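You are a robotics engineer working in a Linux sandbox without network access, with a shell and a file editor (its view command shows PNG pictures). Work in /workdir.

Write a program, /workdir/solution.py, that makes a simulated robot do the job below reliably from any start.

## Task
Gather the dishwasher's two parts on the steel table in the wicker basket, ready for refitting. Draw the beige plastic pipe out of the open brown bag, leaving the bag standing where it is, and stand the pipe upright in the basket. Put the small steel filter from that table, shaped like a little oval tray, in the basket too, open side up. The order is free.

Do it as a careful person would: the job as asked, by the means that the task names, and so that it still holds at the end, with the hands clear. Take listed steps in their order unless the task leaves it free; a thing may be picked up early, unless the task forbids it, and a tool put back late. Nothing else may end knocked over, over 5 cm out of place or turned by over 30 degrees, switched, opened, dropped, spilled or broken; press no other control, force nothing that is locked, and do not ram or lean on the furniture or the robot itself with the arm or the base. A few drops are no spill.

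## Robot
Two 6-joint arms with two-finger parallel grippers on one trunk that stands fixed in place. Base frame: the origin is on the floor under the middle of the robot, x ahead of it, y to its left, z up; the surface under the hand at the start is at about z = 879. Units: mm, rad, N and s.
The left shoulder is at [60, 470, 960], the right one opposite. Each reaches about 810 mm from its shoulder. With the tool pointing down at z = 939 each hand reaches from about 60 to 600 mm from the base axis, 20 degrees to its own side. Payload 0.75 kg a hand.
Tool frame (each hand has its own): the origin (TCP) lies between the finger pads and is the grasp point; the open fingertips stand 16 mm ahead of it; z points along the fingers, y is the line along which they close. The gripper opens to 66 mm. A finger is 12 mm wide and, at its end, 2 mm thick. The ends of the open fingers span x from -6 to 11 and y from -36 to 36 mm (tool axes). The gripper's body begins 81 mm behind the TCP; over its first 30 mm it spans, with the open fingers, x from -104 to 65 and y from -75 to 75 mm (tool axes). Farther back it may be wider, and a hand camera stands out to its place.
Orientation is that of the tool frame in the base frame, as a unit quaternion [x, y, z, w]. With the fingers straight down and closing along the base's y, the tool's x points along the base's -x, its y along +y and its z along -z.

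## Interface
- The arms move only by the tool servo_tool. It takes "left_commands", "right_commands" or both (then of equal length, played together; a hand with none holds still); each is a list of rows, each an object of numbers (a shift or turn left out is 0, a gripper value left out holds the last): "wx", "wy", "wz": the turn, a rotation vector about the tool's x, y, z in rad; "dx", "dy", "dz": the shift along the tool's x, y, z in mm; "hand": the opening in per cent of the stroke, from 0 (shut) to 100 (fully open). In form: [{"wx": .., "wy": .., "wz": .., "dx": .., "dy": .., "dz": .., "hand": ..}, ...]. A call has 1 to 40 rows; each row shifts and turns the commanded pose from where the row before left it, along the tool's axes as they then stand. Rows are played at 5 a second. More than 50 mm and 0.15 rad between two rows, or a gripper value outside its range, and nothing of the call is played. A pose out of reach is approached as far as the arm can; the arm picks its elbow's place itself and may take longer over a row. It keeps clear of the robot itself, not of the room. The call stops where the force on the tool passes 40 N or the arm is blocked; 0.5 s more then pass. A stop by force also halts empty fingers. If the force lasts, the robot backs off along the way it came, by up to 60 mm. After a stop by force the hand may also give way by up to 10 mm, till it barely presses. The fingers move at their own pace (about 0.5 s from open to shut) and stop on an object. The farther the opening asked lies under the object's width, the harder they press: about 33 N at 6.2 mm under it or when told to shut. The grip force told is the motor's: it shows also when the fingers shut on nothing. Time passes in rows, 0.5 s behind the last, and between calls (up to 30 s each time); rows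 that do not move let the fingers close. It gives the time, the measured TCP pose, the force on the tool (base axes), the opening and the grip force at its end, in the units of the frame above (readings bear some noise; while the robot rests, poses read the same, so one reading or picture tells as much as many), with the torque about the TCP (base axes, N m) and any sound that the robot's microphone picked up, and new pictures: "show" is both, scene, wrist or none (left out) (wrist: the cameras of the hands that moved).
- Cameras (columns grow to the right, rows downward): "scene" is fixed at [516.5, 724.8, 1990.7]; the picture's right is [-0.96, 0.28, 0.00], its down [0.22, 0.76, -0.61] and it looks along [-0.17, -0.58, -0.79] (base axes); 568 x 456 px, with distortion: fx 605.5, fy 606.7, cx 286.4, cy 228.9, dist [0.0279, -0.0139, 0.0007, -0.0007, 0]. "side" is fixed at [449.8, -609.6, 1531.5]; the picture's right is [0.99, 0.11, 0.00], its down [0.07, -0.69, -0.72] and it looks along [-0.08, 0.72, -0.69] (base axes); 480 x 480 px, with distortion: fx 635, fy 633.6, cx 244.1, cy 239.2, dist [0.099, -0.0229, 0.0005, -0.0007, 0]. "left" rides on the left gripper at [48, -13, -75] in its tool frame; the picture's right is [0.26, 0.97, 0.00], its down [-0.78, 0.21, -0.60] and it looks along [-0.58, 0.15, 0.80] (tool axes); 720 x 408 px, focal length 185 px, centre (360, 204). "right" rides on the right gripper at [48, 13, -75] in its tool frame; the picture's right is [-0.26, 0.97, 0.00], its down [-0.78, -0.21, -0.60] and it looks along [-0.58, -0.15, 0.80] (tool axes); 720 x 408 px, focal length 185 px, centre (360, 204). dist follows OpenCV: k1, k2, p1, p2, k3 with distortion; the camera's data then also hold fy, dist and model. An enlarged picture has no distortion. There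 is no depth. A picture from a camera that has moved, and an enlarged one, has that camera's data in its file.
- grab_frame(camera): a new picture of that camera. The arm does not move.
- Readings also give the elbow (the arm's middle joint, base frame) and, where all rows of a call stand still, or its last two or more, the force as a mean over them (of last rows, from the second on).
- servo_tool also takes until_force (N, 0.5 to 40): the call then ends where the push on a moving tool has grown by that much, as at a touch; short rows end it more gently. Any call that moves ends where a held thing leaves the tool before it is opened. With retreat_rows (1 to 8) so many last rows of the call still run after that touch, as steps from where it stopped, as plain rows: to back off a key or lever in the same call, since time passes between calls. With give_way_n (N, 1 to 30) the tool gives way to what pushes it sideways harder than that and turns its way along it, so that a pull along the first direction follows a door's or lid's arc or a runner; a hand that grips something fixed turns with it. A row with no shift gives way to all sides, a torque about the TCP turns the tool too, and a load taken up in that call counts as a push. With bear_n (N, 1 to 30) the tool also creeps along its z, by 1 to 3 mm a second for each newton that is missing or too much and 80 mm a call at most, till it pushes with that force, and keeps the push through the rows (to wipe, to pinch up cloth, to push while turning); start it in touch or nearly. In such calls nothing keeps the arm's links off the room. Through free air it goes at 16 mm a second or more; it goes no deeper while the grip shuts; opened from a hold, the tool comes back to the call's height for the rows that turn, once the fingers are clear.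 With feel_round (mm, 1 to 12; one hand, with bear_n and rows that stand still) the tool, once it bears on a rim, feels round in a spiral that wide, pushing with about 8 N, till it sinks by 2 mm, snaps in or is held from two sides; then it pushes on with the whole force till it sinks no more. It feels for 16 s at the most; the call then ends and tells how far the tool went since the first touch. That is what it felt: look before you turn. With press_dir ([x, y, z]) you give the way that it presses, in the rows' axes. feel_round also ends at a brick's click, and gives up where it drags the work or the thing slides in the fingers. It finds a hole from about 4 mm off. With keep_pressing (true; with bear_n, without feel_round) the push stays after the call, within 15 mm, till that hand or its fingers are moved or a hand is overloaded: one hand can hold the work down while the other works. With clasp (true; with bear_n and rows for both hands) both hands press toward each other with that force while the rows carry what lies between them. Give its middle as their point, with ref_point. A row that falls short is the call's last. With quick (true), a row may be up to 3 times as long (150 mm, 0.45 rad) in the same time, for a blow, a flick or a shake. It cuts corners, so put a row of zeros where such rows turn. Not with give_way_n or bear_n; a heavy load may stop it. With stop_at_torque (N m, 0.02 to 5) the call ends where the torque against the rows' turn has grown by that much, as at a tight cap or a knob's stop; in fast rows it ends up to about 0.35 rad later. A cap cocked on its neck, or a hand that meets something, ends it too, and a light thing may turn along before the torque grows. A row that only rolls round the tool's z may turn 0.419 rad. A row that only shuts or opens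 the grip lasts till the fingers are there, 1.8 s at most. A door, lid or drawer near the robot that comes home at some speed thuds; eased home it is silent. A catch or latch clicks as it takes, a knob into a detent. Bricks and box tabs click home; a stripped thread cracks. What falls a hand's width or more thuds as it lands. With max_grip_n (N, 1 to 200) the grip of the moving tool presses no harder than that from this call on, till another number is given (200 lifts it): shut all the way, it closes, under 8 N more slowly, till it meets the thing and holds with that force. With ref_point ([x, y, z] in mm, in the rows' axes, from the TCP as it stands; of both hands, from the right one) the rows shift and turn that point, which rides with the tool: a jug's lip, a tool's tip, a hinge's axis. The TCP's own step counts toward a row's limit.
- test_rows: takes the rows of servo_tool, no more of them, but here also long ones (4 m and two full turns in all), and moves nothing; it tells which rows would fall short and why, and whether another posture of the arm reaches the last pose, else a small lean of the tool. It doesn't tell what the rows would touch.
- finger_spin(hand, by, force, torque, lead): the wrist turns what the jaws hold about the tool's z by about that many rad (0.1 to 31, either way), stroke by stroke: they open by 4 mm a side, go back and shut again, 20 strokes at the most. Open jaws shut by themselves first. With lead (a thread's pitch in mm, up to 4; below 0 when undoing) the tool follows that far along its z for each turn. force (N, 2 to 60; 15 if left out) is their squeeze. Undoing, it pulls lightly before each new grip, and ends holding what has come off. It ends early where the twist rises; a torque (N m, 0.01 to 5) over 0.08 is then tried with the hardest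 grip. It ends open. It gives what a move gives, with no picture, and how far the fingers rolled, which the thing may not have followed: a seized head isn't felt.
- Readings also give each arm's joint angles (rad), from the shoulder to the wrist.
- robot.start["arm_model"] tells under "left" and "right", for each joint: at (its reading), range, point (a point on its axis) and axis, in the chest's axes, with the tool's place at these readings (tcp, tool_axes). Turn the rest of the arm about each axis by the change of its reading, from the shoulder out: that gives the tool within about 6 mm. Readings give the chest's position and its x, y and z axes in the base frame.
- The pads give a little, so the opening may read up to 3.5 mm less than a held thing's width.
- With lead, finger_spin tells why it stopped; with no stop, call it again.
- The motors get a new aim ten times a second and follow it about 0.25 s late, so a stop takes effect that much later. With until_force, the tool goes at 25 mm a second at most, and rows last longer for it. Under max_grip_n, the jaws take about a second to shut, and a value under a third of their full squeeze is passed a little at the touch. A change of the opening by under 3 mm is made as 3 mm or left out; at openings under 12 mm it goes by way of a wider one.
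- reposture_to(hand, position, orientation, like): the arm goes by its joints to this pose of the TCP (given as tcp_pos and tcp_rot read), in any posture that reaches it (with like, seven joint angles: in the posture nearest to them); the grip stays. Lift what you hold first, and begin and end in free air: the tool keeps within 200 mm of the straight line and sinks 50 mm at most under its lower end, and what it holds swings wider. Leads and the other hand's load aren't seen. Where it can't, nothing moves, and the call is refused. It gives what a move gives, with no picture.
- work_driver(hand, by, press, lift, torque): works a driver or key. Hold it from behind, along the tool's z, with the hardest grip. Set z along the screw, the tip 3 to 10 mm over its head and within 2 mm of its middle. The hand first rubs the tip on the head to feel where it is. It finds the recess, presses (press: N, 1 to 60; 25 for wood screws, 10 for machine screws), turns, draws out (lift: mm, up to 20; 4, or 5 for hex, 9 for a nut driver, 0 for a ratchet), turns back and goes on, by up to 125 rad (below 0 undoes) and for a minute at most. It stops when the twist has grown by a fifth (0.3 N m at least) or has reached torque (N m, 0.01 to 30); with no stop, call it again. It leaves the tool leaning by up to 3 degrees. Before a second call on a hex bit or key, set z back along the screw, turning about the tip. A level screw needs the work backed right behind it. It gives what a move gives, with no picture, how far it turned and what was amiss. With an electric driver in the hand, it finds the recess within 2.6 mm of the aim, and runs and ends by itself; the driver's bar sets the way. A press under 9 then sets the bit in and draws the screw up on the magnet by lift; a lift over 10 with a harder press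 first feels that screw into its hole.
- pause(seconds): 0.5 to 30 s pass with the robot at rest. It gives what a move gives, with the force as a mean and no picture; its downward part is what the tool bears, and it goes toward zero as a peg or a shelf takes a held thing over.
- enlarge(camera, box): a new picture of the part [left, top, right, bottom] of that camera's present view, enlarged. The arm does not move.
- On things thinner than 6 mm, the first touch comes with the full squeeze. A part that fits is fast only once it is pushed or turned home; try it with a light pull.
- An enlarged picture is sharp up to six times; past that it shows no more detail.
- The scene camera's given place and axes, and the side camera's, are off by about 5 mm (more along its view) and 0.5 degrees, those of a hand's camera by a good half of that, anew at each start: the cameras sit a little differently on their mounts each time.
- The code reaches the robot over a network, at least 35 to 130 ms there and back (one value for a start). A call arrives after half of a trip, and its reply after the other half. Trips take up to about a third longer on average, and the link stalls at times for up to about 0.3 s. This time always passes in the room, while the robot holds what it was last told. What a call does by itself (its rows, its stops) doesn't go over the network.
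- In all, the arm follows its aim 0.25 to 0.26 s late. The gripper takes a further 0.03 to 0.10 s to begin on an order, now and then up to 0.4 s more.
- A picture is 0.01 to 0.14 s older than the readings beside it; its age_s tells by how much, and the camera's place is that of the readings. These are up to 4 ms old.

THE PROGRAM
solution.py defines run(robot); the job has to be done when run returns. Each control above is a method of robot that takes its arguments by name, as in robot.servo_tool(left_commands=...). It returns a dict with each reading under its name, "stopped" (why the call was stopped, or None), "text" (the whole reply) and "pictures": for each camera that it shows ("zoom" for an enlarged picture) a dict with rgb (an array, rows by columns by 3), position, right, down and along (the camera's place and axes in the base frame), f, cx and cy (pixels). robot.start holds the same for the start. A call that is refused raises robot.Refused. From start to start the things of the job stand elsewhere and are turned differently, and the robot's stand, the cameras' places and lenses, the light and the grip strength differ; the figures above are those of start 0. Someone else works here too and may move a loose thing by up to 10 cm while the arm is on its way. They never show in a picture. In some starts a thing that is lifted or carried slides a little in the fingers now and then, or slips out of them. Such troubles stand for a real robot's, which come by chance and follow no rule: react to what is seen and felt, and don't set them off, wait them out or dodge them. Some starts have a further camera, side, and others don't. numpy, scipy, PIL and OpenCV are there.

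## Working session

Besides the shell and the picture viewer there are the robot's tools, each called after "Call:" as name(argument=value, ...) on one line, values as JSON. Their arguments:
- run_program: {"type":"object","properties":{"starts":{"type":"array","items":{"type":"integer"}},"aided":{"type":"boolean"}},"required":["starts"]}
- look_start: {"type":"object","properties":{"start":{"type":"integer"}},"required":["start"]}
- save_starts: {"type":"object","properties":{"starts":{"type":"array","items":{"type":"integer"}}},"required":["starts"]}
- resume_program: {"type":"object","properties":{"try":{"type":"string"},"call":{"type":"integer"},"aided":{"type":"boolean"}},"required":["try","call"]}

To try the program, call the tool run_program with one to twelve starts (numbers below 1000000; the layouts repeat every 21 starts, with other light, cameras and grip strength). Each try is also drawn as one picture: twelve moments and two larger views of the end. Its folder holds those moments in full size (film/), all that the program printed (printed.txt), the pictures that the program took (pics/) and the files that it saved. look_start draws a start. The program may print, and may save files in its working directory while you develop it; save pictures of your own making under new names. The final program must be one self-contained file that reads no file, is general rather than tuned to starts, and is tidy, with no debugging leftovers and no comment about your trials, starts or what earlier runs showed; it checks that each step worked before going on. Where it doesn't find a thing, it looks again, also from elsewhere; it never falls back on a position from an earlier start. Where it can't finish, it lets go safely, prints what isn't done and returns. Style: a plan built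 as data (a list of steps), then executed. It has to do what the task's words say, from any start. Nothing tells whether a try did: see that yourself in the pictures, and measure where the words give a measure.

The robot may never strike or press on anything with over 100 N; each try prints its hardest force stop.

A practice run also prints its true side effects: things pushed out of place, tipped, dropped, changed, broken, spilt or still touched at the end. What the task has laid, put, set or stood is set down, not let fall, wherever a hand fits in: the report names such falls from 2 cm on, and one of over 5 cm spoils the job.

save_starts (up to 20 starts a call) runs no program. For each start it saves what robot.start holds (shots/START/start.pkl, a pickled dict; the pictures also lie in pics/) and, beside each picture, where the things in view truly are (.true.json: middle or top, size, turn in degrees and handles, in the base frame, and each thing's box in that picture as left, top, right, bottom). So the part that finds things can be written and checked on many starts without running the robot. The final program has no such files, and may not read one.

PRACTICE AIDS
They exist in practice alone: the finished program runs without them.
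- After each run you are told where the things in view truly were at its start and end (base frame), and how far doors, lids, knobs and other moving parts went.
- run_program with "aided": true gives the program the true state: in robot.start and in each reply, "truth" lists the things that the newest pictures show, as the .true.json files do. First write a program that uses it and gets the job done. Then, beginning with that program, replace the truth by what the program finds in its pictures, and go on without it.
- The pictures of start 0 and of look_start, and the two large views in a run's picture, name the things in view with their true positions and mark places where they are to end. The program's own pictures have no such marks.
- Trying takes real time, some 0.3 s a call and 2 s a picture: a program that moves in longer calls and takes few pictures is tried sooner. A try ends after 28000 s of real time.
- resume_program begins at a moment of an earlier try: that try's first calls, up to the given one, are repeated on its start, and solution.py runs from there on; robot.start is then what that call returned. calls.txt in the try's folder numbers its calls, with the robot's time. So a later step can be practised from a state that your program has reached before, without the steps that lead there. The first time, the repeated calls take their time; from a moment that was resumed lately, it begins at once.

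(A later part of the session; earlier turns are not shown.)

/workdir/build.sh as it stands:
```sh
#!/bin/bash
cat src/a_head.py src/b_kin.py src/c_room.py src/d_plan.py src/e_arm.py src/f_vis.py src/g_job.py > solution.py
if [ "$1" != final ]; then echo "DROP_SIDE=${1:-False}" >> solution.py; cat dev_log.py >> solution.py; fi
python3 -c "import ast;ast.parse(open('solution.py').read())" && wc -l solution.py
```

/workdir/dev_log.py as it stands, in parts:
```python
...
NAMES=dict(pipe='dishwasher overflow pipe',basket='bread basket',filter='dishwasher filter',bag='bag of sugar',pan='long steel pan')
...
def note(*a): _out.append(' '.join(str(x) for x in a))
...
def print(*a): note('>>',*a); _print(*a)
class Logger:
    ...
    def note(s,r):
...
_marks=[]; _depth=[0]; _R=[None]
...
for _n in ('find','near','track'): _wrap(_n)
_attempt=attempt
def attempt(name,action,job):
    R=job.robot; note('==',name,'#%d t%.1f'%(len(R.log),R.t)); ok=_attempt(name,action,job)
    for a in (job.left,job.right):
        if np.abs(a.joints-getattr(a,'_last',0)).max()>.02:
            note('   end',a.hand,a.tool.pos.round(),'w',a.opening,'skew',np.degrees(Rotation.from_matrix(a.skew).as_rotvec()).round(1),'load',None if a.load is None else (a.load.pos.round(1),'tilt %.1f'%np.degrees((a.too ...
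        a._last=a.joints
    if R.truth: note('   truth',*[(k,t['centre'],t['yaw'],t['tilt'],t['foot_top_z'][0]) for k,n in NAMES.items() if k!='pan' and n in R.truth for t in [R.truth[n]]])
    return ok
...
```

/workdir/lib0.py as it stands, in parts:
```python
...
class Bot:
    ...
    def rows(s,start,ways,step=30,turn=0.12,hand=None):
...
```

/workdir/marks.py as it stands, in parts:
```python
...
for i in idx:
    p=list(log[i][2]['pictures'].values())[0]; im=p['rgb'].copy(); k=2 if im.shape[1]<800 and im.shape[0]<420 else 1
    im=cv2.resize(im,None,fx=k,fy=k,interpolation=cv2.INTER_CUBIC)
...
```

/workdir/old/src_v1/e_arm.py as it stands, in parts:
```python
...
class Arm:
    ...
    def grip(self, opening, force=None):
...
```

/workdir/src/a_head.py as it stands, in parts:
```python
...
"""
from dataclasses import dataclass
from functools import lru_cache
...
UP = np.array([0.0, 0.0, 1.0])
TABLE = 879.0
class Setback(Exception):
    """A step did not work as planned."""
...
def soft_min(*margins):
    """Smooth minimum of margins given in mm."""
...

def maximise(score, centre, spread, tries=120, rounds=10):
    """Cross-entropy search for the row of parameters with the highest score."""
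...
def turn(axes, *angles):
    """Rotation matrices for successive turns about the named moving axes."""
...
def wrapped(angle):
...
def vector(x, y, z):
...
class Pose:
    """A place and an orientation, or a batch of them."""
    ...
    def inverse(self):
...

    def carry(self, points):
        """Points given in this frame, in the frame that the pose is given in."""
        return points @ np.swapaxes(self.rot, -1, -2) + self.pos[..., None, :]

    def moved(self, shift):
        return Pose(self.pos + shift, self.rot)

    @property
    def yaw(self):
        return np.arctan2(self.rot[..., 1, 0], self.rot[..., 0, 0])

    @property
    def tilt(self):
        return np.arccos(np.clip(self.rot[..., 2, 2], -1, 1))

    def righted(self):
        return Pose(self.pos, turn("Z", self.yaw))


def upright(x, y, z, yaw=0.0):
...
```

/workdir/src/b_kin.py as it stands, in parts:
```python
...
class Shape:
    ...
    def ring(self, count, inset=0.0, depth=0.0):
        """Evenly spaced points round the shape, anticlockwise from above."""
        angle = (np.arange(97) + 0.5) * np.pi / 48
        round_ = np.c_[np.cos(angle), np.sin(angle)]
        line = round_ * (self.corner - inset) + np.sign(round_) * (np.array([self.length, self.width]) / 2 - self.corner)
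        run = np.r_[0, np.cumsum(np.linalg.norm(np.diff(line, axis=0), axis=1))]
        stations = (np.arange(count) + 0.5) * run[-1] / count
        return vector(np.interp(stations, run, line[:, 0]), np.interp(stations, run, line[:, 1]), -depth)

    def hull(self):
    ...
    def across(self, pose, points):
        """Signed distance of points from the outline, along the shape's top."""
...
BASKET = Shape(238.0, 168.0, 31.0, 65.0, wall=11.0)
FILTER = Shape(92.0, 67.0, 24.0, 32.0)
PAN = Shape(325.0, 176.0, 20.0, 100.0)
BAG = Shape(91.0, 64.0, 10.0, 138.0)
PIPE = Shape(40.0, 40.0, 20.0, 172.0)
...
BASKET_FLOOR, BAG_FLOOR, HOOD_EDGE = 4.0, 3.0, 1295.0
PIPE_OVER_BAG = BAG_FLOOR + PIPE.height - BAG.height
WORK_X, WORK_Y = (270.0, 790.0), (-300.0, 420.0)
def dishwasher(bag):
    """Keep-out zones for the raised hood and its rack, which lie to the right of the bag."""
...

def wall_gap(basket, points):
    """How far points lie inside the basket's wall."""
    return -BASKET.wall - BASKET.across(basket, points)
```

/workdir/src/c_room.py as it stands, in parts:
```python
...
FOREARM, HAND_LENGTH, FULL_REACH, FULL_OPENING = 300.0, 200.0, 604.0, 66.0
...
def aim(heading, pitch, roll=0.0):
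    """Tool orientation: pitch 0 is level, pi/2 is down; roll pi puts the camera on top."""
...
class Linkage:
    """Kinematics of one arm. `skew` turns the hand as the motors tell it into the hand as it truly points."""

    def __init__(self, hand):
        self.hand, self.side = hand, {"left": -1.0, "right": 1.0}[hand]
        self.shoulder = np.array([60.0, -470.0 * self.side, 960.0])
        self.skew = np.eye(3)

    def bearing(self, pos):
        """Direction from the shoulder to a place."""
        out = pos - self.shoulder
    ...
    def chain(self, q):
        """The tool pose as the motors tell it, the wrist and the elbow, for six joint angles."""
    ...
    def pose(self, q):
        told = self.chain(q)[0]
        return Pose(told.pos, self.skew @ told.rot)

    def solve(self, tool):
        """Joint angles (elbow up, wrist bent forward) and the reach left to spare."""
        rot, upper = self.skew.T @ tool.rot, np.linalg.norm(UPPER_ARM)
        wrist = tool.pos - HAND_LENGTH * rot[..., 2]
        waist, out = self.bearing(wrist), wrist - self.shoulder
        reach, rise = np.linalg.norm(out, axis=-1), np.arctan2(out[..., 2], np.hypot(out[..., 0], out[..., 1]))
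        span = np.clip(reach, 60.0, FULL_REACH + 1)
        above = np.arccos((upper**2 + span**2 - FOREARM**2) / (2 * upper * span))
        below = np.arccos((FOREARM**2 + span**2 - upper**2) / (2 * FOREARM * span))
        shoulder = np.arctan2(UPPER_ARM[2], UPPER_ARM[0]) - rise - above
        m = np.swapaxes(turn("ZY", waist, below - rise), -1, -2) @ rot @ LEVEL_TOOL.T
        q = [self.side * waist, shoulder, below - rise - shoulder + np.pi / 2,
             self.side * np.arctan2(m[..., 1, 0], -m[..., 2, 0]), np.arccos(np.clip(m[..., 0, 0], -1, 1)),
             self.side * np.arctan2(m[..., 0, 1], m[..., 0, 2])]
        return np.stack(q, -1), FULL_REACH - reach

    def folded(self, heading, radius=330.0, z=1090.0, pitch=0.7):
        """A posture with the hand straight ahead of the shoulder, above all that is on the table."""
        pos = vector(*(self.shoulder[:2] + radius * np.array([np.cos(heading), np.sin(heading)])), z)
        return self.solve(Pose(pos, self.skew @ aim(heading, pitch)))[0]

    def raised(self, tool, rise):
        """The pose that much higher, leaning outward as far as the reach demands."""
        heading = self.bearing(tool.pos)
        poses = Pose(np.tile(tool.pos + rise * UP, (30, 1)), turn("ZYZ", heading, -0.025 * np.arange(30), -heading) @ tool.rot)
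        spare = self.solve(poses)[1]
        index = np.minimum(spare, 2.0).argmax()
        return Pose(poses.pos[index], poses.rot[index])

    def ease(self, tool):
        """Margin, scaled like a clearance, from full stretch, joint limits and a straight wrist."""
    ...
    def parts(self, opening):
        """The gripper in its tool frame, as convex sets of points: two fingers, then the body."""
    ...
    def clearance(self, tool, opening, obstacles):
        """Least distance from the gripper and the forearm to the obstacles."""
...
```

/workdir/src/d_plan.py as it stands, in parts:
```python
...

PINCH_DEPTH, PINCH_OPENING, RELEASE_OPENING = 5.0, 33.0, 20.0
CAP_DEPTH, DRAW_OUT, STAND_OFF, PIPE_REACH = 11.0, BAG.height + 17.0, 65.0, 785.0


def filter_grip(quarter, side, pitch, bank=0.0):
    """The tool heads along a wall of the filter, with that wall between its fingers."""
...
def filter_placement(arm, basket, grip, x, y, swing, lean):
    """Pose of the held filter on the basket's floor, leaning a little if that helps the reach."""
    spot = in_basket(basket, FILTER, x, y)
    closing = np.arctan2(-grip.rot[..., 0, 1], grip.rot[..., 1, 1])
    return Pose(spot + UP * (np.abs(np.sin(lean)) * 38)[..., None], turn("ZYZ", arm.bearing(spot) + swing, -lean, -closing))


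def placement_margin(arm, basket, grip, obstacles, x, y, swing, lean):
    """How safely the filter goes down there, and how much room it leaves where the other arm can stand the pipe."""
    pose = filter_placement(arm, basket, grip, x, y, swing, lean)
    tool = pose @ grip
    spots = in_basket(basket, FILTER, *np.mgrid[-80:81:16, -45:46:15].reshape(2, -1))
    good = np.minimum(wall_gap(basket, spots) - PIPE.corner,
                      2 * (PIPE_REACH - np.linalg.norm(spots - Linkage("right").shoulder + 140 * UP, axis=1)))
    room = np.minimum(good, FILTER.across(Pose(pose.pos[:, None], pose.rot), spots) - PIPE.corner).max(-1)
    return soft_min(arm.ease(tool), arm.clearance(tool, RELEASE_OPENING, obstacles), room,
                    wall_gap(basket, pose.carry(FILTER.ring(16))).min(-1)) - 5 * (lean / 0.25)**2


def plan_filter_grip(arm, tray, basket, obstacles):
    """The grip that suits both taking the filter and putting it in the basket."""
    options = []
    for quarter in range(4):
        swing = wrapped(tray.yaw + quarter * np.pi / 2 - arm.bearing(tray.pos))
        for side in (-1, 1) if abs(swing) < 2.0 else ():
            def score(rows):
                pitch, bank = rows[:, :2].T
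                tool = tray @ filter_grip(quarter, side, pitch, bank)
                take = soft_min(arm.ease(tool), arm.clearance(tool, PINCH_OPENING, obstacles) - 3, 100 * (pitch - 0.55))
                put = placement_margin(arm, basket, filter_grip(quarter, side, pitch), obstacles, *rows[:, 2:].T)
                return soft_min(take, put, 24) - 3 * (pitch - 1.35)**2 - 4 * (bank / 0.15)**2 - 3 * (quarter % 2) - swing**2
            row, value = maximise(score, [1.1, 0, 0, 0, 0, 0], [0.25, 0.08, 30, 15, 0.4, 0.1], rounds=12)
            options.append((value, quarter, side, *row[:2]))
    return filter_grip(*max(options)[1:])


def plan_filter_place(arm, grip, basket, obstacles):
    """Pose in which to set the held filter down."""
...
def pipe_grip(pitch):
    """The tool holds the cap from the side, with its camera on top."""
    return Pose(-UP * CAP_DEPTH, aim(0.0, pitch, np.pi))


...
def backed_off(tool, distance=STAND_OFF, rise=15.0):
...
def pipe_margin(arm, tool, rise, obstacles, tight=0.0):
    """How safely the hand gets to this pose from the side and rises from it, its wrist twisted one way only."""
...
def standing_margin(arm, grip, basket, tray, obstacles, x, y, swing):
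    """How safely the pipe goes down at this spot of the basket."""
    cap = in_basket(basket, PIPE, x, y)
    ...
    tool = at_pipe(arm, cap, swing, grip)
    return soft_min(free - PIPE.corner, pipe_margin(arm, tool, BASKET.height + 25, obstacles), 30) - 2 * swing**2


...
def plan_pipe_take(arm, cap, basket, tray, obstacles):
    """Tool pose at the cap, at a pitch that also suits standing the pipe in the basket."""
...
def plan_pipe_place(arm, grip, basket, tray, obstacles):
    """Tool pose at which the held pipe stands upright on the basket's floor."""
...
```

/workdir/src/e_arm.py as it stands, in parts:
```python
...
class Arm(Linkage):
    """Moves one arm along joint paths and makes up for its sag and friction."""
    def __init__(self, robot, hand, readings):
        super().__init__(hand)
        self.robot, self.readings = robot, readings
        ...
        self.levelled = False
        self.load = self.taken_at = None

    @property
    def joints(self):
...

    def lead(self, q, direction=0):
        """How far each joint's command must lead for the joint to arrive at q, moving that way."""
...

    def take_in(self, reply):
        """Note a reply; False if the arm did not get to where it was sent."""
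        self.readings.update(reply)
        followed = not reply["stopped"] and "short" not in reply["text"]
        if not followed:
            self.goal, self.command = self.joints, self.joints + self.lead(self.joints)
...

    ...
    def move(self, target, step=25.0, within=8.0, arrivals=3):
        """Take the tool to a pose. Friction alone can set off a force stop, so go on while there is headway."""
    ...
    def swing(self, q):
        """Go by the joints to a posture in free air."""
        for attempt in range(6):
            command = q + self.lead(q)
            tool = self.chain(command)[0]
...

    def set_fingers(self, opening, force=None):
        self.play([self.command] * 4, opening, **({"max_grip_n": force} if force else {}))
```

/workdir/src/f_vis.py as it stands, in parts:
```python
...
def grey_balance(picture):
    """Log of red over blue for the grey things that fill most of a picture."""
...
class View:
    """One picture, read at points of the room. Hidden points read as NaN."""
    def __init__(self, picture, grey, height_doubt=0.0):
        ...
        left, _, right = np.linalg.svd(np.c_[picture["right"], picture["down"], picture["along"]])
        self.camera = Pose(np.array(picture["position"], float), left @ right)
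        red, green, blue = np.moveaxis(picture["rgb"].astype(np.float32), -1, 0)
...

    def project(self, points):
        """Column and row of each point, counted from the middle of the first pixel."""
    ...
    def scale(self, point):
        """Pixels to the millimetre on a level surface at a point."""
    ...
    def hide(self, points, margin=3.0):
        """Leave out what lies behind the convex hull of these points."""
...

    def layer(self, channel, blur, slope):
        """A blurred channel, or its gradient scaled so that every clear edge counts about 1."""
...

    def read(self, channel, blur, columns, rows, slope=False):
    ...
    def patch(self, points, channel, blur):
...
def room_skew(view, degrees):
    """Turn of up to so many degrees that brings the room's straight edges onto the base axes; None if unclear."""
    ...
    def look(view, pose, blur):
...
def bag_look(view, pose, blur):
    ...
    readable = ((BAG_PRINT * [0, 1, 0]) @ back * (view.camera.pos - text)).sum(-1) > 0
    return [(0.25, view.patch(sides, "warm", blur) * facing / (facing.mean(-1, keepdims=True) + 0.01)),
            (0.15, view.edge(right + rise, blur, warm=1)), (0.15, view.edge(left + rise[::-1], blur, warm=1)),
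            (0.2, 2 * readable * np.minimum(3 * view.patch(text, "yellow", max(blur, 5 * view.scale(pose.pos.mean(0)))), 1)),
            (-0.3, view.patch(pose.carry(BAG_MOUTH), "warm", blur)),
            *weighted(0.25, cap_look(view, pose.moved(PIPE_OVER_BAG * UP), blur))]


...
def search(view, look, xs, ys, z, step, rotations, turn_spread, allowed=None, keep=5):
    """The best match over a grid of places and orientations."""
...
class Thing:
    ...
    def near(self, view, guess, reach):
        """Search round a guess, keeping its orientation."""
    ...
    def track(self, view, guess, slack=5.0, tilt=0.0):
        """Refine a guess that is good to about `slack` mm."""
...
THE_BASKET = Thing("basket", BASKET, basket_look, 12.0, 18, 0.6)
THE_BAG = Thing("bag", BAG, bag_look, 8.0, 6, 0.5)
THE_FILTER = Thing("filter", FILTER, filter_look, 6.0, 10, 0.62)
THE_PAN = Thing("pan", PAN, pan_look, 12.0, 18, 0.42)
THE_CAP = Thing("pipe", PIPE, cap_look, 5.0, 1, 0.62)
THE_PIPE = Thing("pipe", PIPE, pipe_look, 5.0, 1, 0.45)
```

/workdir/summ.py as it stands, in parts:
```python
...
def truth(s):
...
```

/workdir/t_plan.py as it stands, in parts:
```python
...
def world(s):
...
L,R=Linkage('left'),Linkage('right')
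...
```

```bash
cd /workdir && cp -r src old/src_v3 && python3 - <<'EOF'
import re
def sub(path, old, new, count=1):
    s=open(path).read()
    assert s.count(old)>=1, (path, old[:60])
    if count==1: assert s.count(old)==1, (path, old[:60], s.count(old))
    open(path,'w').write(s.replace(old,new))

# ---- kinematics with a shift
p='src/c_room.py'
sub(p,'''    """Kinematics of one arm. `skew` turns the hand as the motors tell it into the hand as it truly points."""
''','''    """Kinematics of one arm. `skew` and `shift` take the hand as the motors tell it to where it truly is."""
''')
sub(p,'''        self.skew = np.eye(3)
''','''        self.skew, self.shift = np.eye(3), np.zeros(3)
''')
sub(p,'''        return Pose(told.pos, self.skew @ told.rot)
''','''        return Pose(told.pos + self.shift, self.skew @ told.rot)
''')
sub(p,'''        wrist = tool.pos - HAND_LENGTH * rot[..., 2]
        waist,''','''        wrist = tool.pos - self.shift - HAND_LENGTH * rot[..., 2]
        waist,''')
sub(p,'''        return self.solve(Pose(pos, self.skew @ aim(heading, pitch)))[0]
''','''        return self.solve(Pose(pos + self.shift, self.skew @ aim(heading, pitch)))[0]
''')
sub(p,'''        poses = Pose(np.tile(tool.pos + rise * UP, (30, 1)), turn("ZYZ", heading, -0.025 * np.arange(30), -heading) @ tool.rot)
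        spare = self.solve(poses)[1]
        index = np.minimum(spare, 2.0).argmax()
        return Pose(poses.pos[index], poses.rot[index])
''','''        poses = Pose(tool.pos + rise * UP, turn("ZYZ", heading, -0.025 * np.arange(30), -heading) @ tool.rot)
        return Pose(poses.pos, poses.rot[np.minimum(self.solve(poses)[1], 2.0).argmax()])
''')

p='src/b_kin.py'
sub(p,'''        line = round_ * (self.corner - inset) + np.sign(round_) * (np.array([self.length, self.width]) / 2 - self.corner)
''','''        centres = np.sign(round_) * (np.array([self.length, self.width]) / 2 - self.corner)
        line = centres + round_ * (self.corner - inset)
''')
sub(p,'''def wall_gap(basket, points):
''','''def foot(pipe):
    return pipe.pos - PIPE.height * pipe.rot[..., 2]


def wall_gap(basket, points):
''')

# ---- planners
p='src/d_plan.py'
sub(p,'''PINCH_DEPTH, PINCH_OPENING, RELEASE_OPENING = 5.0, 33.0, 20.0
CAP_DEPTH, DRAW_OUT, STAND_OFF, PIPE_REACH = 11.0, BAG.height + 17.0, 65.0, 785.0
''','''PINCH_DEPTH, PINCH_OPENING, RELEASE_OPENING = 9.0, 33.0, 20.0
DRAW_OUT, OVER_RIM, STAND_OFF, PIPE_REACH = BAG.height + 20.0, BASKET.height + 20.0, 65.0, 785.0
''')
sub(p,'''    return Pose(spot + UP * (np.abs(np.sin(lean)) * 38)[..., None], turn("ZYZ", arm.bearing(spot) + swing, -lean, -closing))
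''','''    return Pose(spot + UP * (np.abs(np.sin(lean)) * 38)[..., None],
                turn("ZYZ", arm.bearing(spot) + swing, -lean, -closing))
''')
sub(p,'''    """The grip that suits both taking the filter and putting it in the basket."""
''','''    """Quarter, side, pitch and bank of the grip that suits both taking the filter and putting it in the basket."""
''')
sub(p,'''                take = soft_min(arm.ease(tool), arm.clearance(tool, PINCH_OPENING, obstacles) - 3, 100 * (pitch - 0.55))
                put = placement_margin(arm, basket, filter_grip(quarter, side, pitch), obstacles, *rows[:, 2:].T)
                return soft_min(take, put, 24) - 3 * (pitch - 1.35)**2 - 4 * (bank / 0.15)**2 - 3 * (quarter % 2) - swing**2
''','''                take = soft_min(arm.ease(tool), arm.clearance(tool, PINCH_OPENING, obstacles) - 3)
                put = placement_margin(arm, basket, filter_grip(quarter, side, pitch), obstacles, *rows[:, 2:].T)
                awkward = 3 * (pitch - 1.35)**2 + 4 * (bank / 0.15)**2 + 3 * (quarter % 2) + swing**2
                return soft_min(take, put, 100 * (pitch - 0.55), 24) - awkward
''')
sub(p,'''    return filter_grip(*max(options)[1:])
''','''    return max(options)[1:]
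''')
sub(p,'''    """The tool holds the cap from the side, with its camera on top."""
    return Pose(-UP * CAP_DEPTH, aim(0.0, pitch, np.pi))
''','''    """The tool holds the cap from the side, with its camera on top, as low as the bag's rim allows."""
    return Pose(vector(0.0, 0.0, -np.interp(pitch, [0.1, 0.3], [11.0, 15.0])), aim(0.0, pitch, np.pi))
''')
sub(p,'''pipe_margin(arm, tool, BASKET.height + 25, obstacles), 30)''','''pipe_margin(arm, tool, OVER_RIM + 5, obstacles), 30)''')
s=open(p).read().rstrip()+'''


def plan_outlook(arm, start, stand, obstacles):
    """A posture, close to that for standing the pipe, to which the empty hand can safely swing for a look."""
    def score(rows):
        tool = backed_off(stand, rows[:, :1], rows[:, 1:])
        q = arm.solve(tool)[0]
        way = arm.clearance(arm.pose(np.linspace(start, q, 7)[1:]), FULL_OPENING, obstacles).min(0)
        return (soft_min(way, arm.ease(tool) + 15, 20 - 100 * q[:, 3], 30)
                - 0.08 * np.linalg.norm(rows - [75, 45], axis=1))
    return arm.solve(backed_off(stand, *maximise(score, [75, 60], [20, 25], tries=48, rounds=6)[0]))[0]


def plan_detour(arm, start, end, grip, bag):
    """A pose as high as the start, from which the held pipe can sink to the end without brushing the bag."""
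    def via(rows):
        return end.moved(vector(rows[..., 0], rows[..., 1], start.pos[2] - end.pos[2]))

    def score(rows):
        gap = BAG.across(bag, foot(via(rows) @ grip.inverse())) - PIPE.corner
        return soft_min(gap, 25 + 4 * arm.solve(via(rows))[1], 35) - 0.1 * np.linalg.norm(rows, axis=1)
    return via(maximise(score, [0, 0], [25, 25], tries=72)[0])


'''
open(p,'w').write(s)

# ---- the arm
p='src/e_arm.py'
sub(p,'''        self.load = self.taken_at = None
''','''        self.load, self.way_back = None, []
''')
sub(p,'''    def take_in(self, reply):
        """Note a reply; False if the arm did not get to where it was sent."""
        self.readings.update(reply)
        followed = not reply["stopped"] and "short" not in reply["text"]
''','''    def take_in(self, reply, steered=True):
        """Note a reply; False if the arm did not end where it was sent."""
        self.readings.update(reply)
        followed = steered and not reply["stopped"] and "short" not in reply["text"]
''')
sub(p,'''        for attempt in range(6):
            command''','''        for _ in range(6):
            command''')
sub(p,'''    def set_fingers(self''','''    def touch_down(self, lowest):
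        """Sink, pressing lightly, until the load rests on something; False if nothing is met above that height."""
        while self.tool.pos[2] > lowest:
            height = self.tool.pos[2]
            self.take_in(self.robot.servo_tool(**{self.hand + "_commands": [{"dx": 0.0}] * 12}, bear_n=2.0,
                                               press_dir=(-UP @ self.tool.rot).tolist()), steered=False)
            if self.tool.pos[2] > height - 5:
                return True
        return False

    def set_fingers(self''')

# ---- vision
p='src/f_vis.py'
sub(p,'''    def layer(self, channel''','''    def unhidden(self):
        """The same view with nothing left out."""
        view = copy(self)
        view.hidden, view.cache = np.zeros_like(self.hidden), {}
        return view

    def layer(self, channel''')
sub(p,'''    return [(0.25, view.patch(sides, "warm", blur) * facing''','''    yellow = view.patch(text, "yellow", max(blur, 5 * view.scale(pose.pos.mean(0))))
    return [(0.25, view.patch(sides, "warm", blur) * facing''')
sub(p,'''            (0.2, 2 * readable * np.minimum(3 * view.patch(text, "yellow", max(blur, 5 * view.scale(pose.pos.mean(0)))), 1)),
''','''            (0.2, 2 * readable * np.minimum(3 * yellow, 1)),
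''')
s=open(p).read().rstrip()+'\n\n\n'; open(p,'w').write(s)
sub('src/a_head.py','from dataclasses import','from copy import copy\nfrom dataclasses import')
EOF
cat > src/g_job.py <<'EOF'
# ---------------------------------------------------------------- the job

PARK_LEFT, LOOK_HEADINGS = 0.8, (-0.6, -0.95, -0.25)


class Job:
    """What is known of the table, and the steps of the plan.

    Cameras and arms all err a little, so every place is reckoned from the basket as it was last surveyed.
    """

    def __init__(self, robot):
        self.robot, readings = robot, dict(robot.start)
        self.left, self.right = Arm(robot, "left", readings), Arm(robot, "right", readings)
        self.cameras = robot.start["pictures"]
        self.grey = {camera: grey_balance(picture) for camera, picture in self.cameras.items()}
        self.basket = self.bag = self.pan = self.tray = self.pipe = None
        self.surveyor = self.pinch = self.target = None

    # ------------------------------------------------------------ looking

    def fixed_view(self, camera):
        """The table, enlarged, without what the arms and their loads hide."""
        corners = vector(*np.meshgrid(np.add(WORK_X, [-60, 60]), WORK_Y, [TABLE, TABLE + PIPE.height]))
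        pixels = np.stack(View(self.cameras[camera], 0.0).project(corners.reshape(-1, 3)), -1)
        box = np.clip([pixels.min(0), pixels.max(0)], 0, self.cameras[camera]["rgb"].shape[1::-1])
        try:
            picture = self.robot.enlarge(camera=camera, box=box.astype(int).ravel().tolist())["pictures"]["zoom"]
        except self.robot.Refused:
            picture = self.robot.grab_frame(camera=camera)["pictures"][camera]
        view = View(picture, self.grey[camera])
        for arm, shape in ((self.left, FILTER), (self.right, PIPE)):
            _, wrist, elbow = arm.chain(arm.joints)
            view.hide(arm.tool.carry(np.vstack(arm.parts(FULL_OPENING))))
            for link in ([arm.shoulder, elbow], [elbow, wrist]):
                view.hide(np.array(link), 40.0)
            if arm.load is not None:
                view.hide(arm.held.carry(shape.hull()))
        return view

    def hand_view(self, arm):
        """A picture from the hand, levelled by the room's edges, which also tells how the hand truly points."""
        picture = self.robot.grab_frame(camera=arm.hand)["pictures"][arm.hand]
        view = View(picture, self.grey[arm.hand], height_doubt=6.0 if arm.load is None else 0.0)
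        mount = arm.chain(arm.joints)[0].inverse() @ view.camera
        view.camera = arm.tool @ mount
        for part in arm.parts(round(arm.opening))[:3]:
            view.hide(arm.tool.carry(part))
        skew = room_skew(view, 3 if arm.levelled else 10)
        if skew is not None:
            arm.skew, arm.levelled = skew @ arm.skew, True
            view.camera = arm.tool @ mount
        return view

    def overlook(self, heading):
        self.left.swing(self.left.folded(heading, z=1130.0, pitch=1.1))
        return self.hand_view(self.left)

    def viewpoints(self):
        """The fixed cameras, then the left hand's camera from several places, each with its name."""
        for camera in ("scene", "side"):
            if camera in self.cameras:
                yield camera, self.fixed_view(camera)
        for heading in LOOK_HEADINGS if self.right.load is None else ():
            yield "left", self.overlook(heading)

    def find(self, thing, views, expected=None, allowed=None):
        """Search view after view, first where the thing is expected, until a sighting is sure."""
        sightings = []
        for camera, view in views:
            if expected is not None:
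                sightings.append((thing.near(view, expected, 24.0), camera, view))
            if thing is not THE_PIPE and not (sightings and sightings[-1][0].trust > thing.sure):
                sightings.append((thing.find(view, allowed), camera, view))
            seen, camera, view = max(sightings, key=lambda sighting: sighting[0].trust)
            if seen.trust > thing.sure:
                break
        if seen.trust < 0.8 * thing.sure:
            raise Setback(f"the {thing.name} is not to be seen")
        return seen.pose, camera, view

    def survey(self):
        """Find the basket afresh, taking along what stands in it; gives the viewpoints for a further search."""
        views, again = tee(self.viewpoints())
        seen, self.surveyor, _ = self.find(THE_BASKET, views)
        basket = upright(*seen.pos[:2], TABLE + BASKET.height, seen.yaw)
        if self.basket is not None:
            basket = upright(*basket.pos, self.basket.yaw + wrapped(2 * (basket.yaw - self.basket.yaw)) / 2)
            self.tray, self.pipe = (basket @ self.basket.inverse() @ thing if self.holds(thing) else thing
                                    for thing in (self.tray, self.pipe))
        self.basket = basket
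        return again

    def locate(self, thing, views, expected=None, allowed=None):
        """Find a thing, and reckon its place from the basket if that shows in the same view."""
        pose, _, view = self.find(thing, views, expected, allowed)
        basket = THE_BASKET.near(view, self.basket, 24.0)
        return pose.moved(self.basket.pos - basket.pose.pos) if basket.match > 0.6 and basket.share > 0.4 else pose

    def holds(self, thing):
        """Whether the middle of a thing lies within the basket's wall."""
        return thing is not None and wall_gap(self.basket, thing.pos) > 10

    def align(self, arm, view, reach=0.0):
        """Correct the arm by the basket in its hand's view; False if the basket is plainly not where it was."""
        seen = THE_BASKET.near(view, self.basket, reach) if reach else THE_BASKET.track(view, self.basket, 4.0)
        if seen.share > 0.17 and seen.match > 0.6:
            arm.correct(view, self.basket.pos - seen.pose.pos)
        return seen.share < 0.17 or seen.match > 0.45

    def check_basket(self, arm, view):
        """Make sure, before a load is lowered, that nobody has moved the basket."""
        stayed = self.align(arm, view)
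        if self.surveyor != "left":
            seen = THE_BASKET.track(self.fixed_view(self.surveyor), self.basket, 6.0)
            if seen.share > 0.35:
                stayed = seen.match > 0.5 and np.linalg.norm(seen.pose.pos - self.basket.pos) < 8
        if not stayed:
            raise Setback("the basket is not where it was")

    def obstacles(self, *more):
        known = [(BASKET, self.basket), (BAG, self.bag), (PAN, self.pan), *more]
        return [(shape, pose) for shape, pose in known if pose is not None]

    # ------------------------------------------------------------ postures

    def fold(self, arm, heading):
        """Draw the hand in toward its shoulder, low enough for the hood, and turn it to a heading."""
        here, radius = arm.bearing(arm.tool.pos), np.hypot(*(arm.tool.pos - arm.shoulder)[:2])
        if arm is self.right:
            arm.swing(arm.folded(here, radius, 1070.0, 0.9))
        arm.swing(arm.folded(here))
        arm.swing(arm.folded(heading))

    def park_right(self):
        """A heading at which the right arm is out of the scene camera's way."""
        return -0.3 if self.cameras["scene"]["position"][1] > 0 else -0.9

    def turned_over(self, q):
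        """The folded posture from which the right hand, camera on top, goes on to q."""
        posture = self.right.folded(q[0], z=1060.0, pitch=0.5)
        posture[5] = 2.9 * np.sign(q[5])
        return posture

    def clear_view(self):
        self.fold(self.left, PARK_LEFT)
        self.fold(self.right, self.park_right())

    def withdraw_left(self):
        arm = self.left
        if arm.tool.pos[2] < 1030:
            arm.move(arm.raised(arm.tool, 1045 - arm.tool.pos[2]), step=15)
        if abs(arm.bearing(arm.tool.pos) - PARK_LEFT) > 0.15:
            arm.swing(arm.folded(np.clip(arm.bearing(arm.tool.pos), -0.6, PARK_LEFT), z=1130.0, pitch=1.1))
            arm.swing(arm.folded(PARK_LEFT))

    def withdraw_right(self):
        arm = self.right
        if arm.load is not None:
            self.lift_pipe()
        elif arm.tool.rot[2, 0] > 0:
            if arm.opening < FULL_OPENING - 5:
                arm.set_fingers(FULL_OPENING)
            if arm.outlook is not None:
                arm.swing(arm.outlook)
            elif self.pipe is not None and np.linalg.norm((arm.tool.pos - self.pipe.pos)[:2]) < 90:
                away = backed_off(arm.tool, 60.0, 0.0)
                arm.move(away.moved(UP * np.clip(1095 - away.pos[2], -60, 45)), step=15)
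            waist = arm.joints[0]
            arm.swing(self.turned_over(arm.joints))
            arm.swing(arm.folded(waist))
            arm.swing(arm.folded(self.park_right()))

    def withdraw(self):
        self.withdraw_left()
        self.withdraw_right()
EOF
```

```text
(no output)
```

```bash
cd /workdir && python3 - <<'EOF'
def sub(path, old, new):
    s=open(path).read()
    assert s.count(old)==1, (path, old[:60], s.count(old))
    open(path,'w').write(s.replace(old,new))
sub('src/g_job.py','''            if arm.outlook is not None:
                arm.swing(arm.outlook)
            elif self.pipe''','''            if self.pipe''')
sub('src/e_arm.py','''    def lead(self''','''    @property
    def held(self):
        return self.tool @ self.load.inverse()

    def correct(self, view, offset):
        """The hand, and with it this view from it, truly lies that much farther on."""
        self.shift, view.camera = self.shift + offset, view.camera.moved(offset)

    def lead(self''')
EOF
cat >> src/g_job.py <<'EOF'

    # ------------------------------------------------------------ the filter

    def find_filter(self):
        views, again = tee(self.survey())
        if self.left.load is None:
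            expected, self.tray = self.tray, None
            self.tray = self.locate(THE_FILTER, views, expected)
        if self.bag is None:
            self.find_bag(again)

    def filter_is_in(self):
        return self.holds(self.tray) and wall_gap(self.basket, self.tray.carry(FILTER.ring(16))).min() > -6

    def follow_tray(self, view, reach=0.0):
        """Refine the filter's place, and by its height the hand's; False if it is not seen where it was."""
        seen = THE_FILTER.near(view, self.tray, reach) if reach else THE_FILTER.track(view, self.tray, 4.0)
        found = seen.share > 0.35 and seen.match > 0.58
        if found:
            top = TABLE + FILTER.height + BASKET_FLOOR * self.holds(seen.pose)
            self.left.correct(view, UP * (top - seen.pose.pos[2]))
            self.tray = upright(*seen.pose.pos[:2], top, seen.pose.yaw)
        return found

    def overlook_filter(self):
        """See the basket, the filter and the pan beside it from the left hand."""
        view = self.overlook(np.clip(self.left.bearing(self.tray.pos) - 0.15, -0.9, -0.3))
        self.align(self.left, view, reach=40.0)
        self.follow_tray(view, reach=30.0)
        pan = THE_PAN.find(view, lambda spots: np.minimum(FILTER.across(self.tray, spots),
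                                                          BASKET.across(self.basket, spots)) > 70)
        if pan.trust > 0.8 * THE_PAN.sure:
            self.pan = pan.pose

    def reach_for_filter(self):
        """Come over the filter by stages, looking again at each."""
        arm = self.left
        for _ in range(2):
            self.pinch = plan_filter_grip(arm, self.tray, self.basket, self.obstacles((PIPE, self.pipe)))
            above = arm.raised(self.tray @ filter_grip(*self.pinch), 135)
            if np.linalg.norm(above.pos - arm.tool.pos) < 12:
                break
            arm.swing(arm.solve(above)[0])
            view = self.hand_view(arm)
            self.align(arm, view)
            if not self.follow_tray(view, reach=30.0):
                raise Setback("the filter is not where it was")
        arm.set_fingers(PINCH_OPENING)
        for rise in (64, 37):
            arm.move(arm.raised(self.tray @ filter_grip(*self.pinch), rise), within=4)
            if not self.follow_tray(self.hand_view(arm)):
                raise Setback("the filter is not where it was")

    def pinch_filter(self):
        arm = self.left
        arm.move(arm.raised(self.tray @ filter_grip(*self.pinch), 0), step=10, within=3)
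        arm.set_fingers(0.0, force=20.0)
        if not 1.0 < arm.opening < 9.0:
            arm.set_fingers(RELEASE_OPENING)
            raise Setback("the fingers missed the filter's wall")
        arm.load, arm.taken_at, self.tray = filter_grip(*self.pinch[:3]), arm.tool, None
        arm.move(arm.raised(arm.tool, 130), step=15)

    def carry_filter(self):
        """Bring the filter over its spot in the basket, looking again on the way down."""
        arm = self.left
        self.target = plan_filter_place(arm, arm.load, self.basket, self.obstacles((PIPE, self.pipe)))
        for rise, step in ((120, 25), (OVER_RIM, 12)):
            arm.move(arm.raised(self.target @ arm.load, rise), step=step, within=5)
            view = self.hand_view(arm)
            view.hide(arm.held.carry(FILTER.hull()), 8.0)
            self.check_basket(arm, view)

    def set_filter_down(self):
        arm = self.left
        tool = self.target @ arm.load
        arm.move(arm.raised(tool, 38), step=12, within=4)
        if not arm.touch_down(tool.pos[2] - 20):
            raise Setback("the filter does not come to rest on the basket's floor")
        arm.load, self.tray = None, self.target.righted()
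        arm.set_fingers(RELEASE_OPENING)
        arm.move(arm.raised(tool, 80), step=12)
        view = self.hand_view(arm)
        self.align(arm, view)
        if not self.follow_tray(view, reach=16.0):
            raise Setback("the filter is not seen lying in the basket")

    # ------------------------------------------------------------ the pipe

    def find_bag(self, views):
        self.bag = self.locate(THE_BAG, views, self.bag, lambda spots: BASKET.across(self.basket, spots) > 10)
        self.pipe = upright(*self.bag.pos + PIPE_OVER_BAG * UP)

    def find_pipe(self):
        """The pipe is held, or stands where it was set down, or else is to be sought in the bag."""
        views, again = tee(self.survey())
        if self.holds(self.pipe):
            with suppress(Setback):
                expected, self.pipe = self.pipe, None
                self.pipe = self.locate(THE_PIPE, views, expected)
        if self.right.load is None and not self.pipe_is_in():
            self.find_bag(again)

    def pipe_is_in(self):
        return self.holds(self.pipe)

    def pipe_surroundings(self):
        """The basket, the filter if it lies in it, and all that the right arm must keep clear of."""
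        return self.basket, self.tray if self.holds(self.tray) else None, self.obstacles() + dishwasher(self.bag)

    def follow_cap(self, reach=0.0):
        """Refine the place of the pipe and its bag from the hand, and by the cap's height the hand's."""
        view = self.hand_view(self.right)
        seen = THE_CAP.near(view, self.pipe, reach) if reach else THE_CAP.track(view, self.pipe, 4.0)
        if seen.share < 0.5 or seen.match < 0.6:
            raise Setback("the pipe is not where it was")
        self.pipe = upright(*seen.pose.pos[:2], TABLE + BAG_FLOOR + PIPE.height)
        self.bag = Pose(self.pipe.pos - PIPE_OVER_BAG * UP, self.bag.rot)
        self.right.correct(view, self.pipe.pos - seen.pose.pos)

    def face_pipe(self):
        """Turn the right hand's camera up and bring it to where it sees the cap."""
        arm = self.right
        self.withdraw_left()
        self.target = plan_pipe_take(arm, self.pipe.pos, *self.pipe_surroundings())
        far = arm.solve(backed_off(self.target, 105.0, 55.0))[0]
        for posture in (arm.folded(far[0]), self.turned_over(far), far):
            arm.swing(posture)
        arm.set_fingers(FULL_OPENING)
        self.follow_cap(reach=40.0)

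    def preview_basket(self):
        """Look at the basket from where the pipe will be stood, as the pipe will hide it then."""
        arm = self.right
        basket, tray, obstacles = self.pipe_surroundings()
        stand = plan_pipe_place(arm, pipe_grip(np.arcsin(-self.target.rot[2, 2])), basket, tray, obstacles)
        start = arm.goal
        arm.swing(plan_outlook(arm, start, stand, obstacles + [(PIPE, self.pipe)]))
        view = self.hand_view(arm)
        arm.swing(start)
        shift = arm.shift
        if not self.align(arm, view, reach=40.0):
            raise Setback("the basket is not where it was")
        self.pipe = self.pipe.moved(arm.shift - shift)
        self.follow_cap(reach=10.0)

    def reach_for_pipe(self):
        """Come to the cap from the side by stages, looking again at each."""
        arm = self.right
        self.target = self.pipe.inverse() @ plan_pipe_take(arm, self.pipe.pos, *self.pipe_surroundings())
        for distance, rise, step in ((STAND_OFF, 15.0, 15), (25.0, 4.0, 15), (0.0, 0.0, 10)):
            arm.move(backed_off(self.pipe @ self.target, distance, rise), step=step, within=3.5)
            self.follow_cap()
        if np.linalg.norm((self.pipe @ self.target).pos - arm.tool.pos) > 3.5:
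            arm.move(self.pipe @ self.target, step=6, within=3)

    def draw_pipe(self):
        arm = self.right
        arm.set_fingers(0.0, force=15.0)
        if not 28.0 < arm.opening < 45.0:
            raise Setback("the fingers missed the pipe")
        arm.load, arm.taken_at = self.pipe.inverse() @ arm.tool, arm.tool
        self.lift_pipe()

    def lift_pipe(self):
        """Straight up, until the foot is well over the bag's mouth or the arm is at full stretch."""
        arm = self.right
        rises = np.linspace(0, max(self.bag.pos[2] + 25 - foot(arm.held)[2], 0), 30)[:, None] * UP
        start = arm.pose(arm.goal)
        spare = arm.solve(start.moved(rises))[1]
        arm.move(start.moved(rises[spare >= min(spare[0], -2.0)][-1]), step=10, within=5)

    def measure_load(self):
        """See how the pipe lies in the fingers now; gives the view, with the pipe left out of it."""
        arm = self.right
        view = self.hand_view(arm)
        seen = held_pipe(view.unhidden(), arm.held)
        grip = (seen.pose if seen.match > 0.45 else arm.held).inverse() @ arm.tool
        arm.load = upright(0.0, 0.0, 0.0, -np.arctan2(grip.rot[0, 1], -grip.rot[1, 1])) @ grip
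        view.hide(arm.held.carry(PIPE.hull()))
        return view

    def carry_pipe(self):
        """Bring the pipe's foot clear of the bag, then down over its spot in the basket."""
        arm = self.right
        self.measure_load()
        if foot(arm.held)[2] < self.bag.pos[2] + 17:
            self.lift_pipe()
        above = plan_pipe_place(arm, arm.load, *self.pipe_surroundings()).moved(OVER_RIM * UP)
        arm.move(plan_detour(arm, arm.pose(arm.goal), above, arm.load, self.bag), step=20)
        arm.move(above, step=15, within=5)
        self.check_basket(arm, self.measure_load())
        self.target = plan_pipe_place(arm, arm.load, *self.pipe_surroundings())
        arm.move(self.target.moved(OVER_RIM * UP), step=15, within=5)

    def stand_pipe(self):
        arm = self.right
        arm.move(self.target.moved(24 * UP), step=10, within=3)
        if not arm.touch_down(self.target.pos[2] - 25):
            raise Setback("the pipe does not come to rest on the basket's floor")
        self.measure_load()
        if arm.held.tilt > 0.12 or arm.tool.pos[2] > self.target.pos[2] + 20:
            raise Setback("the pipe would not stand there")
        self.pipe, arm.load = upright(*arm.held.pos), None
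        arm.set_fingers(45.0)
        arm.set_fingers(FULL_OPENING)
        arm.move(backed_off(arm.tool), step=12)
        view = self.hand_view(arm)
        self.align(arm, view)
        seen = THE_PIPE.track(view, THE_CAP.near(view, self.pipe, 16.0).pose, 1.5, tilt=0.03)
        if seen.match < 0.4 or seen.pose.tilt > 0.1:
            raise Setback("the pipe is not seen standing")
        self.pipe = upright(*seen.pose.pos)

    # ------------------------------------------------------------ giving up

    def let_go(self):
        """Put what is still held back where it was taken, and open the fingers there."""
        for arm, opening in ((self.left, RELEASE_OPENING), (self.right, FULL_OPENING)):
            if arm.load is not None:
                arm.move(arm.raised(arm.taken_at, max(arm.tool.pos[2] - arm.taken_at.pos[2], 25)))
                arm.move(arm.taken_at.moved(25 * UP), step=8, within=4)
                arm.touch_down(arm.taken_at.pos[2] - 20)
                arm.load = None
                arm.set_fingers(opening)


# ---------------------------------------------------------------- the plan

@dataclass(frozen=True)
class Step:
    """An action, and the hand that must be empty for it, if any."""
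    name: str
    action: Callable
    empty_hand: str = ""


@dataclass(frozen=True)
class Goal:
    """A look that tells whether the goal is reached, and the steps to take for as long as it is not."""
    name: str
    look: Callable
    reached: Callable
    steps: tuple


PLAN = [
    Goal("the filter lies in the basket, open side up", Job.find_filter, Job.filter_is_in, (
        Step("look over the filter", Job.overlook_filter, "left"),
        Step("reach for the filter", Job.reach_for_filter, "left"),
        Step("pinch the filter and lift it", Job.pinch_filter, "left"),
        Step("carry the filter over the basket", Job.carry_filter),
        Step("set the filter down", Job.set_filter_down))),
    Goal("the pipe stands upright in the basket", Job.find_pipe, Job.pipe_is_in, (
        Step("face the pipe", Job.face_pipe, "right"),
        Step("look into the basket", Job.preview_basket, "right"),
        Step("reach for the pipe", Job.reach_for_pipe, "right"),
        Step("draw the pipe out of the bag", Job.draw_pipe, "right"),
        Step("carry the pipe over the basket", Job.carry_pipe),
        Step("stand the pipe", Job.stand_pipe))),
]
ATTEMPTS = 7


def attempt(name, action, job):
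    """Run an action; False, with the reason printed, if it meets a setback."""
    try:
        action(job)
        return True
    except (Setback, job.robot.Refused) as setback:
        print(f"{name}: {setback}")
        return False


def pursue(goal, job):
    """Look, act and withdraw until the goal is seen to be reached; after a setback, begin with a new look."""
    for _ in range(ATTEMPTS):
        if attempt("look", goal.look, job):
            if goal.reached(job):
                return
            for step in goal.steps:
                skipped = step.empty_hand and getattr(job, step.empty_hand).load is not None
                if not skipped and not attempt(step.name, step.action, job):
                    break
        attempt("withdraw", Job.withdraw, job)
    attempt("let go", Job.let_go, job)
    attempt("withdraw", Job.withdraw, job)


def run(robot):
    job = Job(robot)
    attempt("clear the view", Job.clear_view, job)
    for goal in PLAN:
        pursue(goal, job)
    for goal in PLAN:
        done = attempt("last look", goal.look, job) and goal.reached(job)
        print(("Done: " if done else "NOT DONE: ") + goal.name)
    attempt("withdraw", Job.withdraw, job)
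EOF
python3 - <<'EOF'
def sub(path, old, new):
    s=open(path).read()
    assert s.count(old)==1, (path, old[:60], s.count(old))
    open(path,'w').write(s.replace(old,new))
sub('/workdir/src/e_arm.py','self.load, self.way_back = None, []','self.load = self.taken_at = None')
sub('/workdir/src/a_head.py','from copy import copy\n','from contextlib import suppress\nfrom copy import copy\n')
sub('/workdir/dev_log.py','''_attempt=attempt
''','''_held=held_pipe
def held_pipe(view,guess):
    r=_held(view,guess); R=_R[0]; i=[j for j,(n,kw,rep) in enumerate(R.log) if any(p is view.picture for p in (rep.get('pictures') or {}).values())]
    note('     held held #%s'%i,'match %.2f share %.2f'%(r.match,r.share),r.pose.pos.round(),'tilt %.1f'%np.degrees(r.pose.tilt),'moved',(r.pose.pos-guess.pos).round(1),'true tilt',R.truth.get(NAMES['pipe'],{}).get('tilt'))
    _marks.append((i,'pipe',r.pose.pos,r.pose.rot,view.camera.pos,view.camera.rot)); return r
_attempt=attempt
''')
sub('/workdir/dev_log.py',"""'skew',np.degrees""","""'shift',a.shift.round(),'skew',np.degrees""")
EOF
./build.sh && awk 'length>120{print FILENAME": "FNR}' src/*
cat > t_plan2.py <<'EOF'
from t_plan import *
for s in range(21):
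    W=world(s); t=time.time(); Bk=W['basket']
    obs=[(PAN,W['pan']),(BAG,W['bag']),(PIPE,W['pipe']),(BASKET,Bk)]
    p=plan_filter_grip(L,W['filter'],Bk,obs); g=filter_grip(*p[:3]); pose=plan_filter_place(L,g,Bk,obs); tray=pose.righted()
    ob=[(BAG,W['bag']),(BASKET,Bk)]+dishwasher(W['bag'])
    tool=plan_pipe_take(R,W['pipe'].pos,Bk,tray,ob); pitch=np.arcsin(-tool.rot[2,2]); gp=pipe_grip(pitch); put=plan_pipe_place(R,gp,Bk,tray,ob); cap=(put@gp.inverse()).pos
    q=R.solve(backed_off(tool,105,55))[0]; ob2=ob+[(PIPE,W['pipe'])]
    ql=plan_outlook(R,q,put,ob2); look=R.pose(ql)
    way=R.clearance(R.pose(np.linspace(q,ql,20)),66.,ob2).min()
    top=tool.moved(160*UP); above=put.moved(OVER_RIM*UP); via=plan_detour(R,top,above,gp,W['bag'])
    cl=min(R.clearance(Pose(np.linspace(a.pos,b.pos,10),b.rot),38.,ob).min() for a,b in((top,via),(via,above)))
    print('%2d'%s,'take %.0f put %.0f gap %.0f'%(L.clearance(W['filter']@filter_grip(*p),33.,obs),L.clearance(pose@g,20.,obs),wall_gap(Bk,pose.carry(FILTER.ring(32))).min()),'| pitch %.2f cl %.0f %.0f wall %.0f tray %.0f spare %.0f %.0f'%(pitch,R.clearance(tool,66.,ob),R.clearance(put,66.,ob),wall_gap(Bk,cap)-20,FILTER.across(tray,cap)-24,R.solve(top)[1],R.solve(above)[1]),
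      'look',(look.pos-put.pos).round(),'way %.0f'%way,q[3:],ql[3:],'via',(via.pos-above.pos).round()[:2],'sp %.0f gap %.0f cl %.0f'%(R.solve(via)[1],BAG.across(W['bag'],foot(via@gp.inverse()))-20,cl))
EOF
python3 t_plan2.py
```

```text
1411 solution.py
 0 take 40 put 28 gap 25 | pitch 0.33 cl 11 44 wall 37 tray 37 spare 112 100 look [-67. -26.  69.] way 90 [-1.24  1.54 -1.36] [-1.32  1.06 -1.49] via [0. 0.] sp 62 gap 136 cl 10
 1 take 25 put 30 gap 27 | pitch 0.34 cl 11 40 wall 22 tray 22 spare 97 120 look [-64. -31.  70.] way 79 [-1.25  1.44 -1.41] [-1.36  0.76 -1.54] via [0. 0.] sp 81 gap 95 cl -4
 2 take 4 put 21 gap 27 | pitch 0.21 cl 9 61 wall 26 tray 26 spare 8 28 look [-70. -22.  60.] way 67 [-1.53  0.63 -1.46] [-1.48  0.74 -1.51] via [-6. -9.] sp 7 gap 95 cl 17
 3 take 37 put 23 gap 28 | pitch 0.31 cl 11 65 wall 26 tray 26 spare 16 37 look [-68. -24.  68.] way 65 [-1.29  0.97 -1.62] [-1.28  0.8  -1.67] via [-2. -3.] sp 7 gap 101 cl -3
 4 take 40 put 22 gap 26 | pitch 0.23 cl 10 30 wall 22 tray 22 spare 71 15 look [-73.  -2.  62.] way 77 [-1.45  1.09 -1.38] [-1.35  1.16 -1.58] via [-18. -18.] sp 6 gap 49 cl 27
 5 take 48 put 28 gap 25 | pitch 0.34 cl 11 64 wall 32 tray 33 spare 75 13 look [-63. -33.  70.] way 70 [-1.24  1.51 -1.43] [-1.12  0.64 -1.88] via [-16. -26.] sp 7 gap 152 cl -8
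 6 take 28 put 9 gap 16 | pitch 0.20 cl 9 39 wall 16 tray 16 spare 64 49 look [-67. -31.  60.] way 83 [-1.5   1.08 -1.35] [-1.59  0.63 -1.4 ] via [0. 0.] sp 18 gap 141 cl 17
 7 take 13 put 9 gap 24 | pitch 0.04 cl 5 49 wall 22 tray 22 spare 5 30 look [-73. -20.  48.] way 76 [-2.19  0.52 -0.87] [-1.86  0.75 -1.15] via [-3. -4.] sp 7 gap 78 cl 53
 8 take 31 put 29 gap 26 | pitch 0.32 cl 11 40 wall 32 tray 32 spare 75 32 look [-72.  -4.  68.] way 85 [-1.3   1.26 -1.46] [-1.26  1.25 -1.6 ] via [-4. -9.] sp 7 gap 64 cl 26
 9 take 32 put 27 gap 26 | pitch 0.31 cl 11 69 wall 22 tray 22 spare 22 40 look [-66. -29.  68.] way 73 [-1.29  1.03 -1.59] [-1.28  0.75 -1.68] via [-0. -1.] sp 7 gap 106 cl -4
10 take 34 put 1 gap 13 | pitch 0.01 cl 6 29 wall 17 tray 21 spare 32 5 look [-66. -37.  45.] way 64 [-1.81  1.02 -1.12] [-2.15  0.48 -0.93] via [-19. -22.] sp 7 gap 91 cl 44
11 take 25 put 28 gap 26 | pitch 0.32 cl 11 47 wall 32 tray 32 spare 41 134 look [-66. -27.  69.] way 91 [-1.24  1.65 -1.48] [-1.39  0.82 -1.47] via [0. 0.] sp 94 gap 72 cl -5
12 take 37 put 28 gap 26 | pitch 0.32 cl 11 33 wall 32 tray 32 spare 51 14 look [-62. -35.  69.] way 67 [-1.29  1.1  -1.54] [-1.17  0.67 -1.83] via [-14. -26.] sp 7 gap 76 cl 1
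13 take 40 put 19 gap 26 | pitch 0.15 cl 9 40 wall 22 tray 22 spare 105 84 look [-67. -33.  56.] way 83 [-1.59  1.1  -1.22] [-1.72  0.75 -1.22] via [0. 0.] sp 51 gap 142 cl 20
14 take 11 put 11 gap 20 | pitch 0.14 cl 9 52 wall 24 tray 24 spare 114 137 look [-71. -22.  55.] way 86 [-1.71  0.93 -1.16] [-1.83  0.78 -1.09] via [0. 0.] sp 101 gap 83 cl 20
15 take 56 put 27 gap 26 | pitch 0.33 cl 11 70 wall 25 tray 25 spare 12 57 look [-66. -27.  69.] way 77 [-1.25  1.27 -1.59] [-1.29  0.73 -1.66] via [0. 0.] sp 23 gap 102 cl -6
16 take 30 put 29 gap 26 | pitch 0.32 cl 11 55 wall 32 tray 32 spare 71 75 look [-65. -29.  68.] way 85 [-1.29  1.26 -1.47] [-1.33  0.83 -1.57] via [0. 0.] sp 39 gap 95 cl -5
17 take 49 put 24 gap 26 | pitch 0.32 cl 11 35 wall 22 tray 22 spare 31 19 look [-69. -18.  69.] way 74 [-1.26  1.4  -1.53] [-1.23  0.9  -1.72] via [-12. -21.] sp 7 gap 72 cl 2
18 take 27 put 29 gap 28 | pitch 0.40 cl 10 30 wall 38 tray 38 spare 78 15 look [-63. -29.  74.] way 59 [-1.19  1.27 -1.55] [-0.99  0.7  -2.01] via [-17. -26.] sp 7 gap 79 cl -9
19 take 49 put 28 gap 26 | pitch 0.34 cl 11 51 wall 32 tray 32 spare 17 79 look [-66. -25.  70.] way 90 [-1.23  1.49 -1.57] [-1.3   0.8  -1.61] via [0. 0.] sp 42 gap 79 cl -9
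20 take 41 put 26 gap 28 | pitch 0.33 cl 11 52 wall 27 tray 27 spare 35 45 look [-65. -30.  69.] way 82 [-1.26  1.36 -1.53] [-1.26  0.73 -1.7 ] via [0. 0.] sp 10 gap 110 cl -7
```

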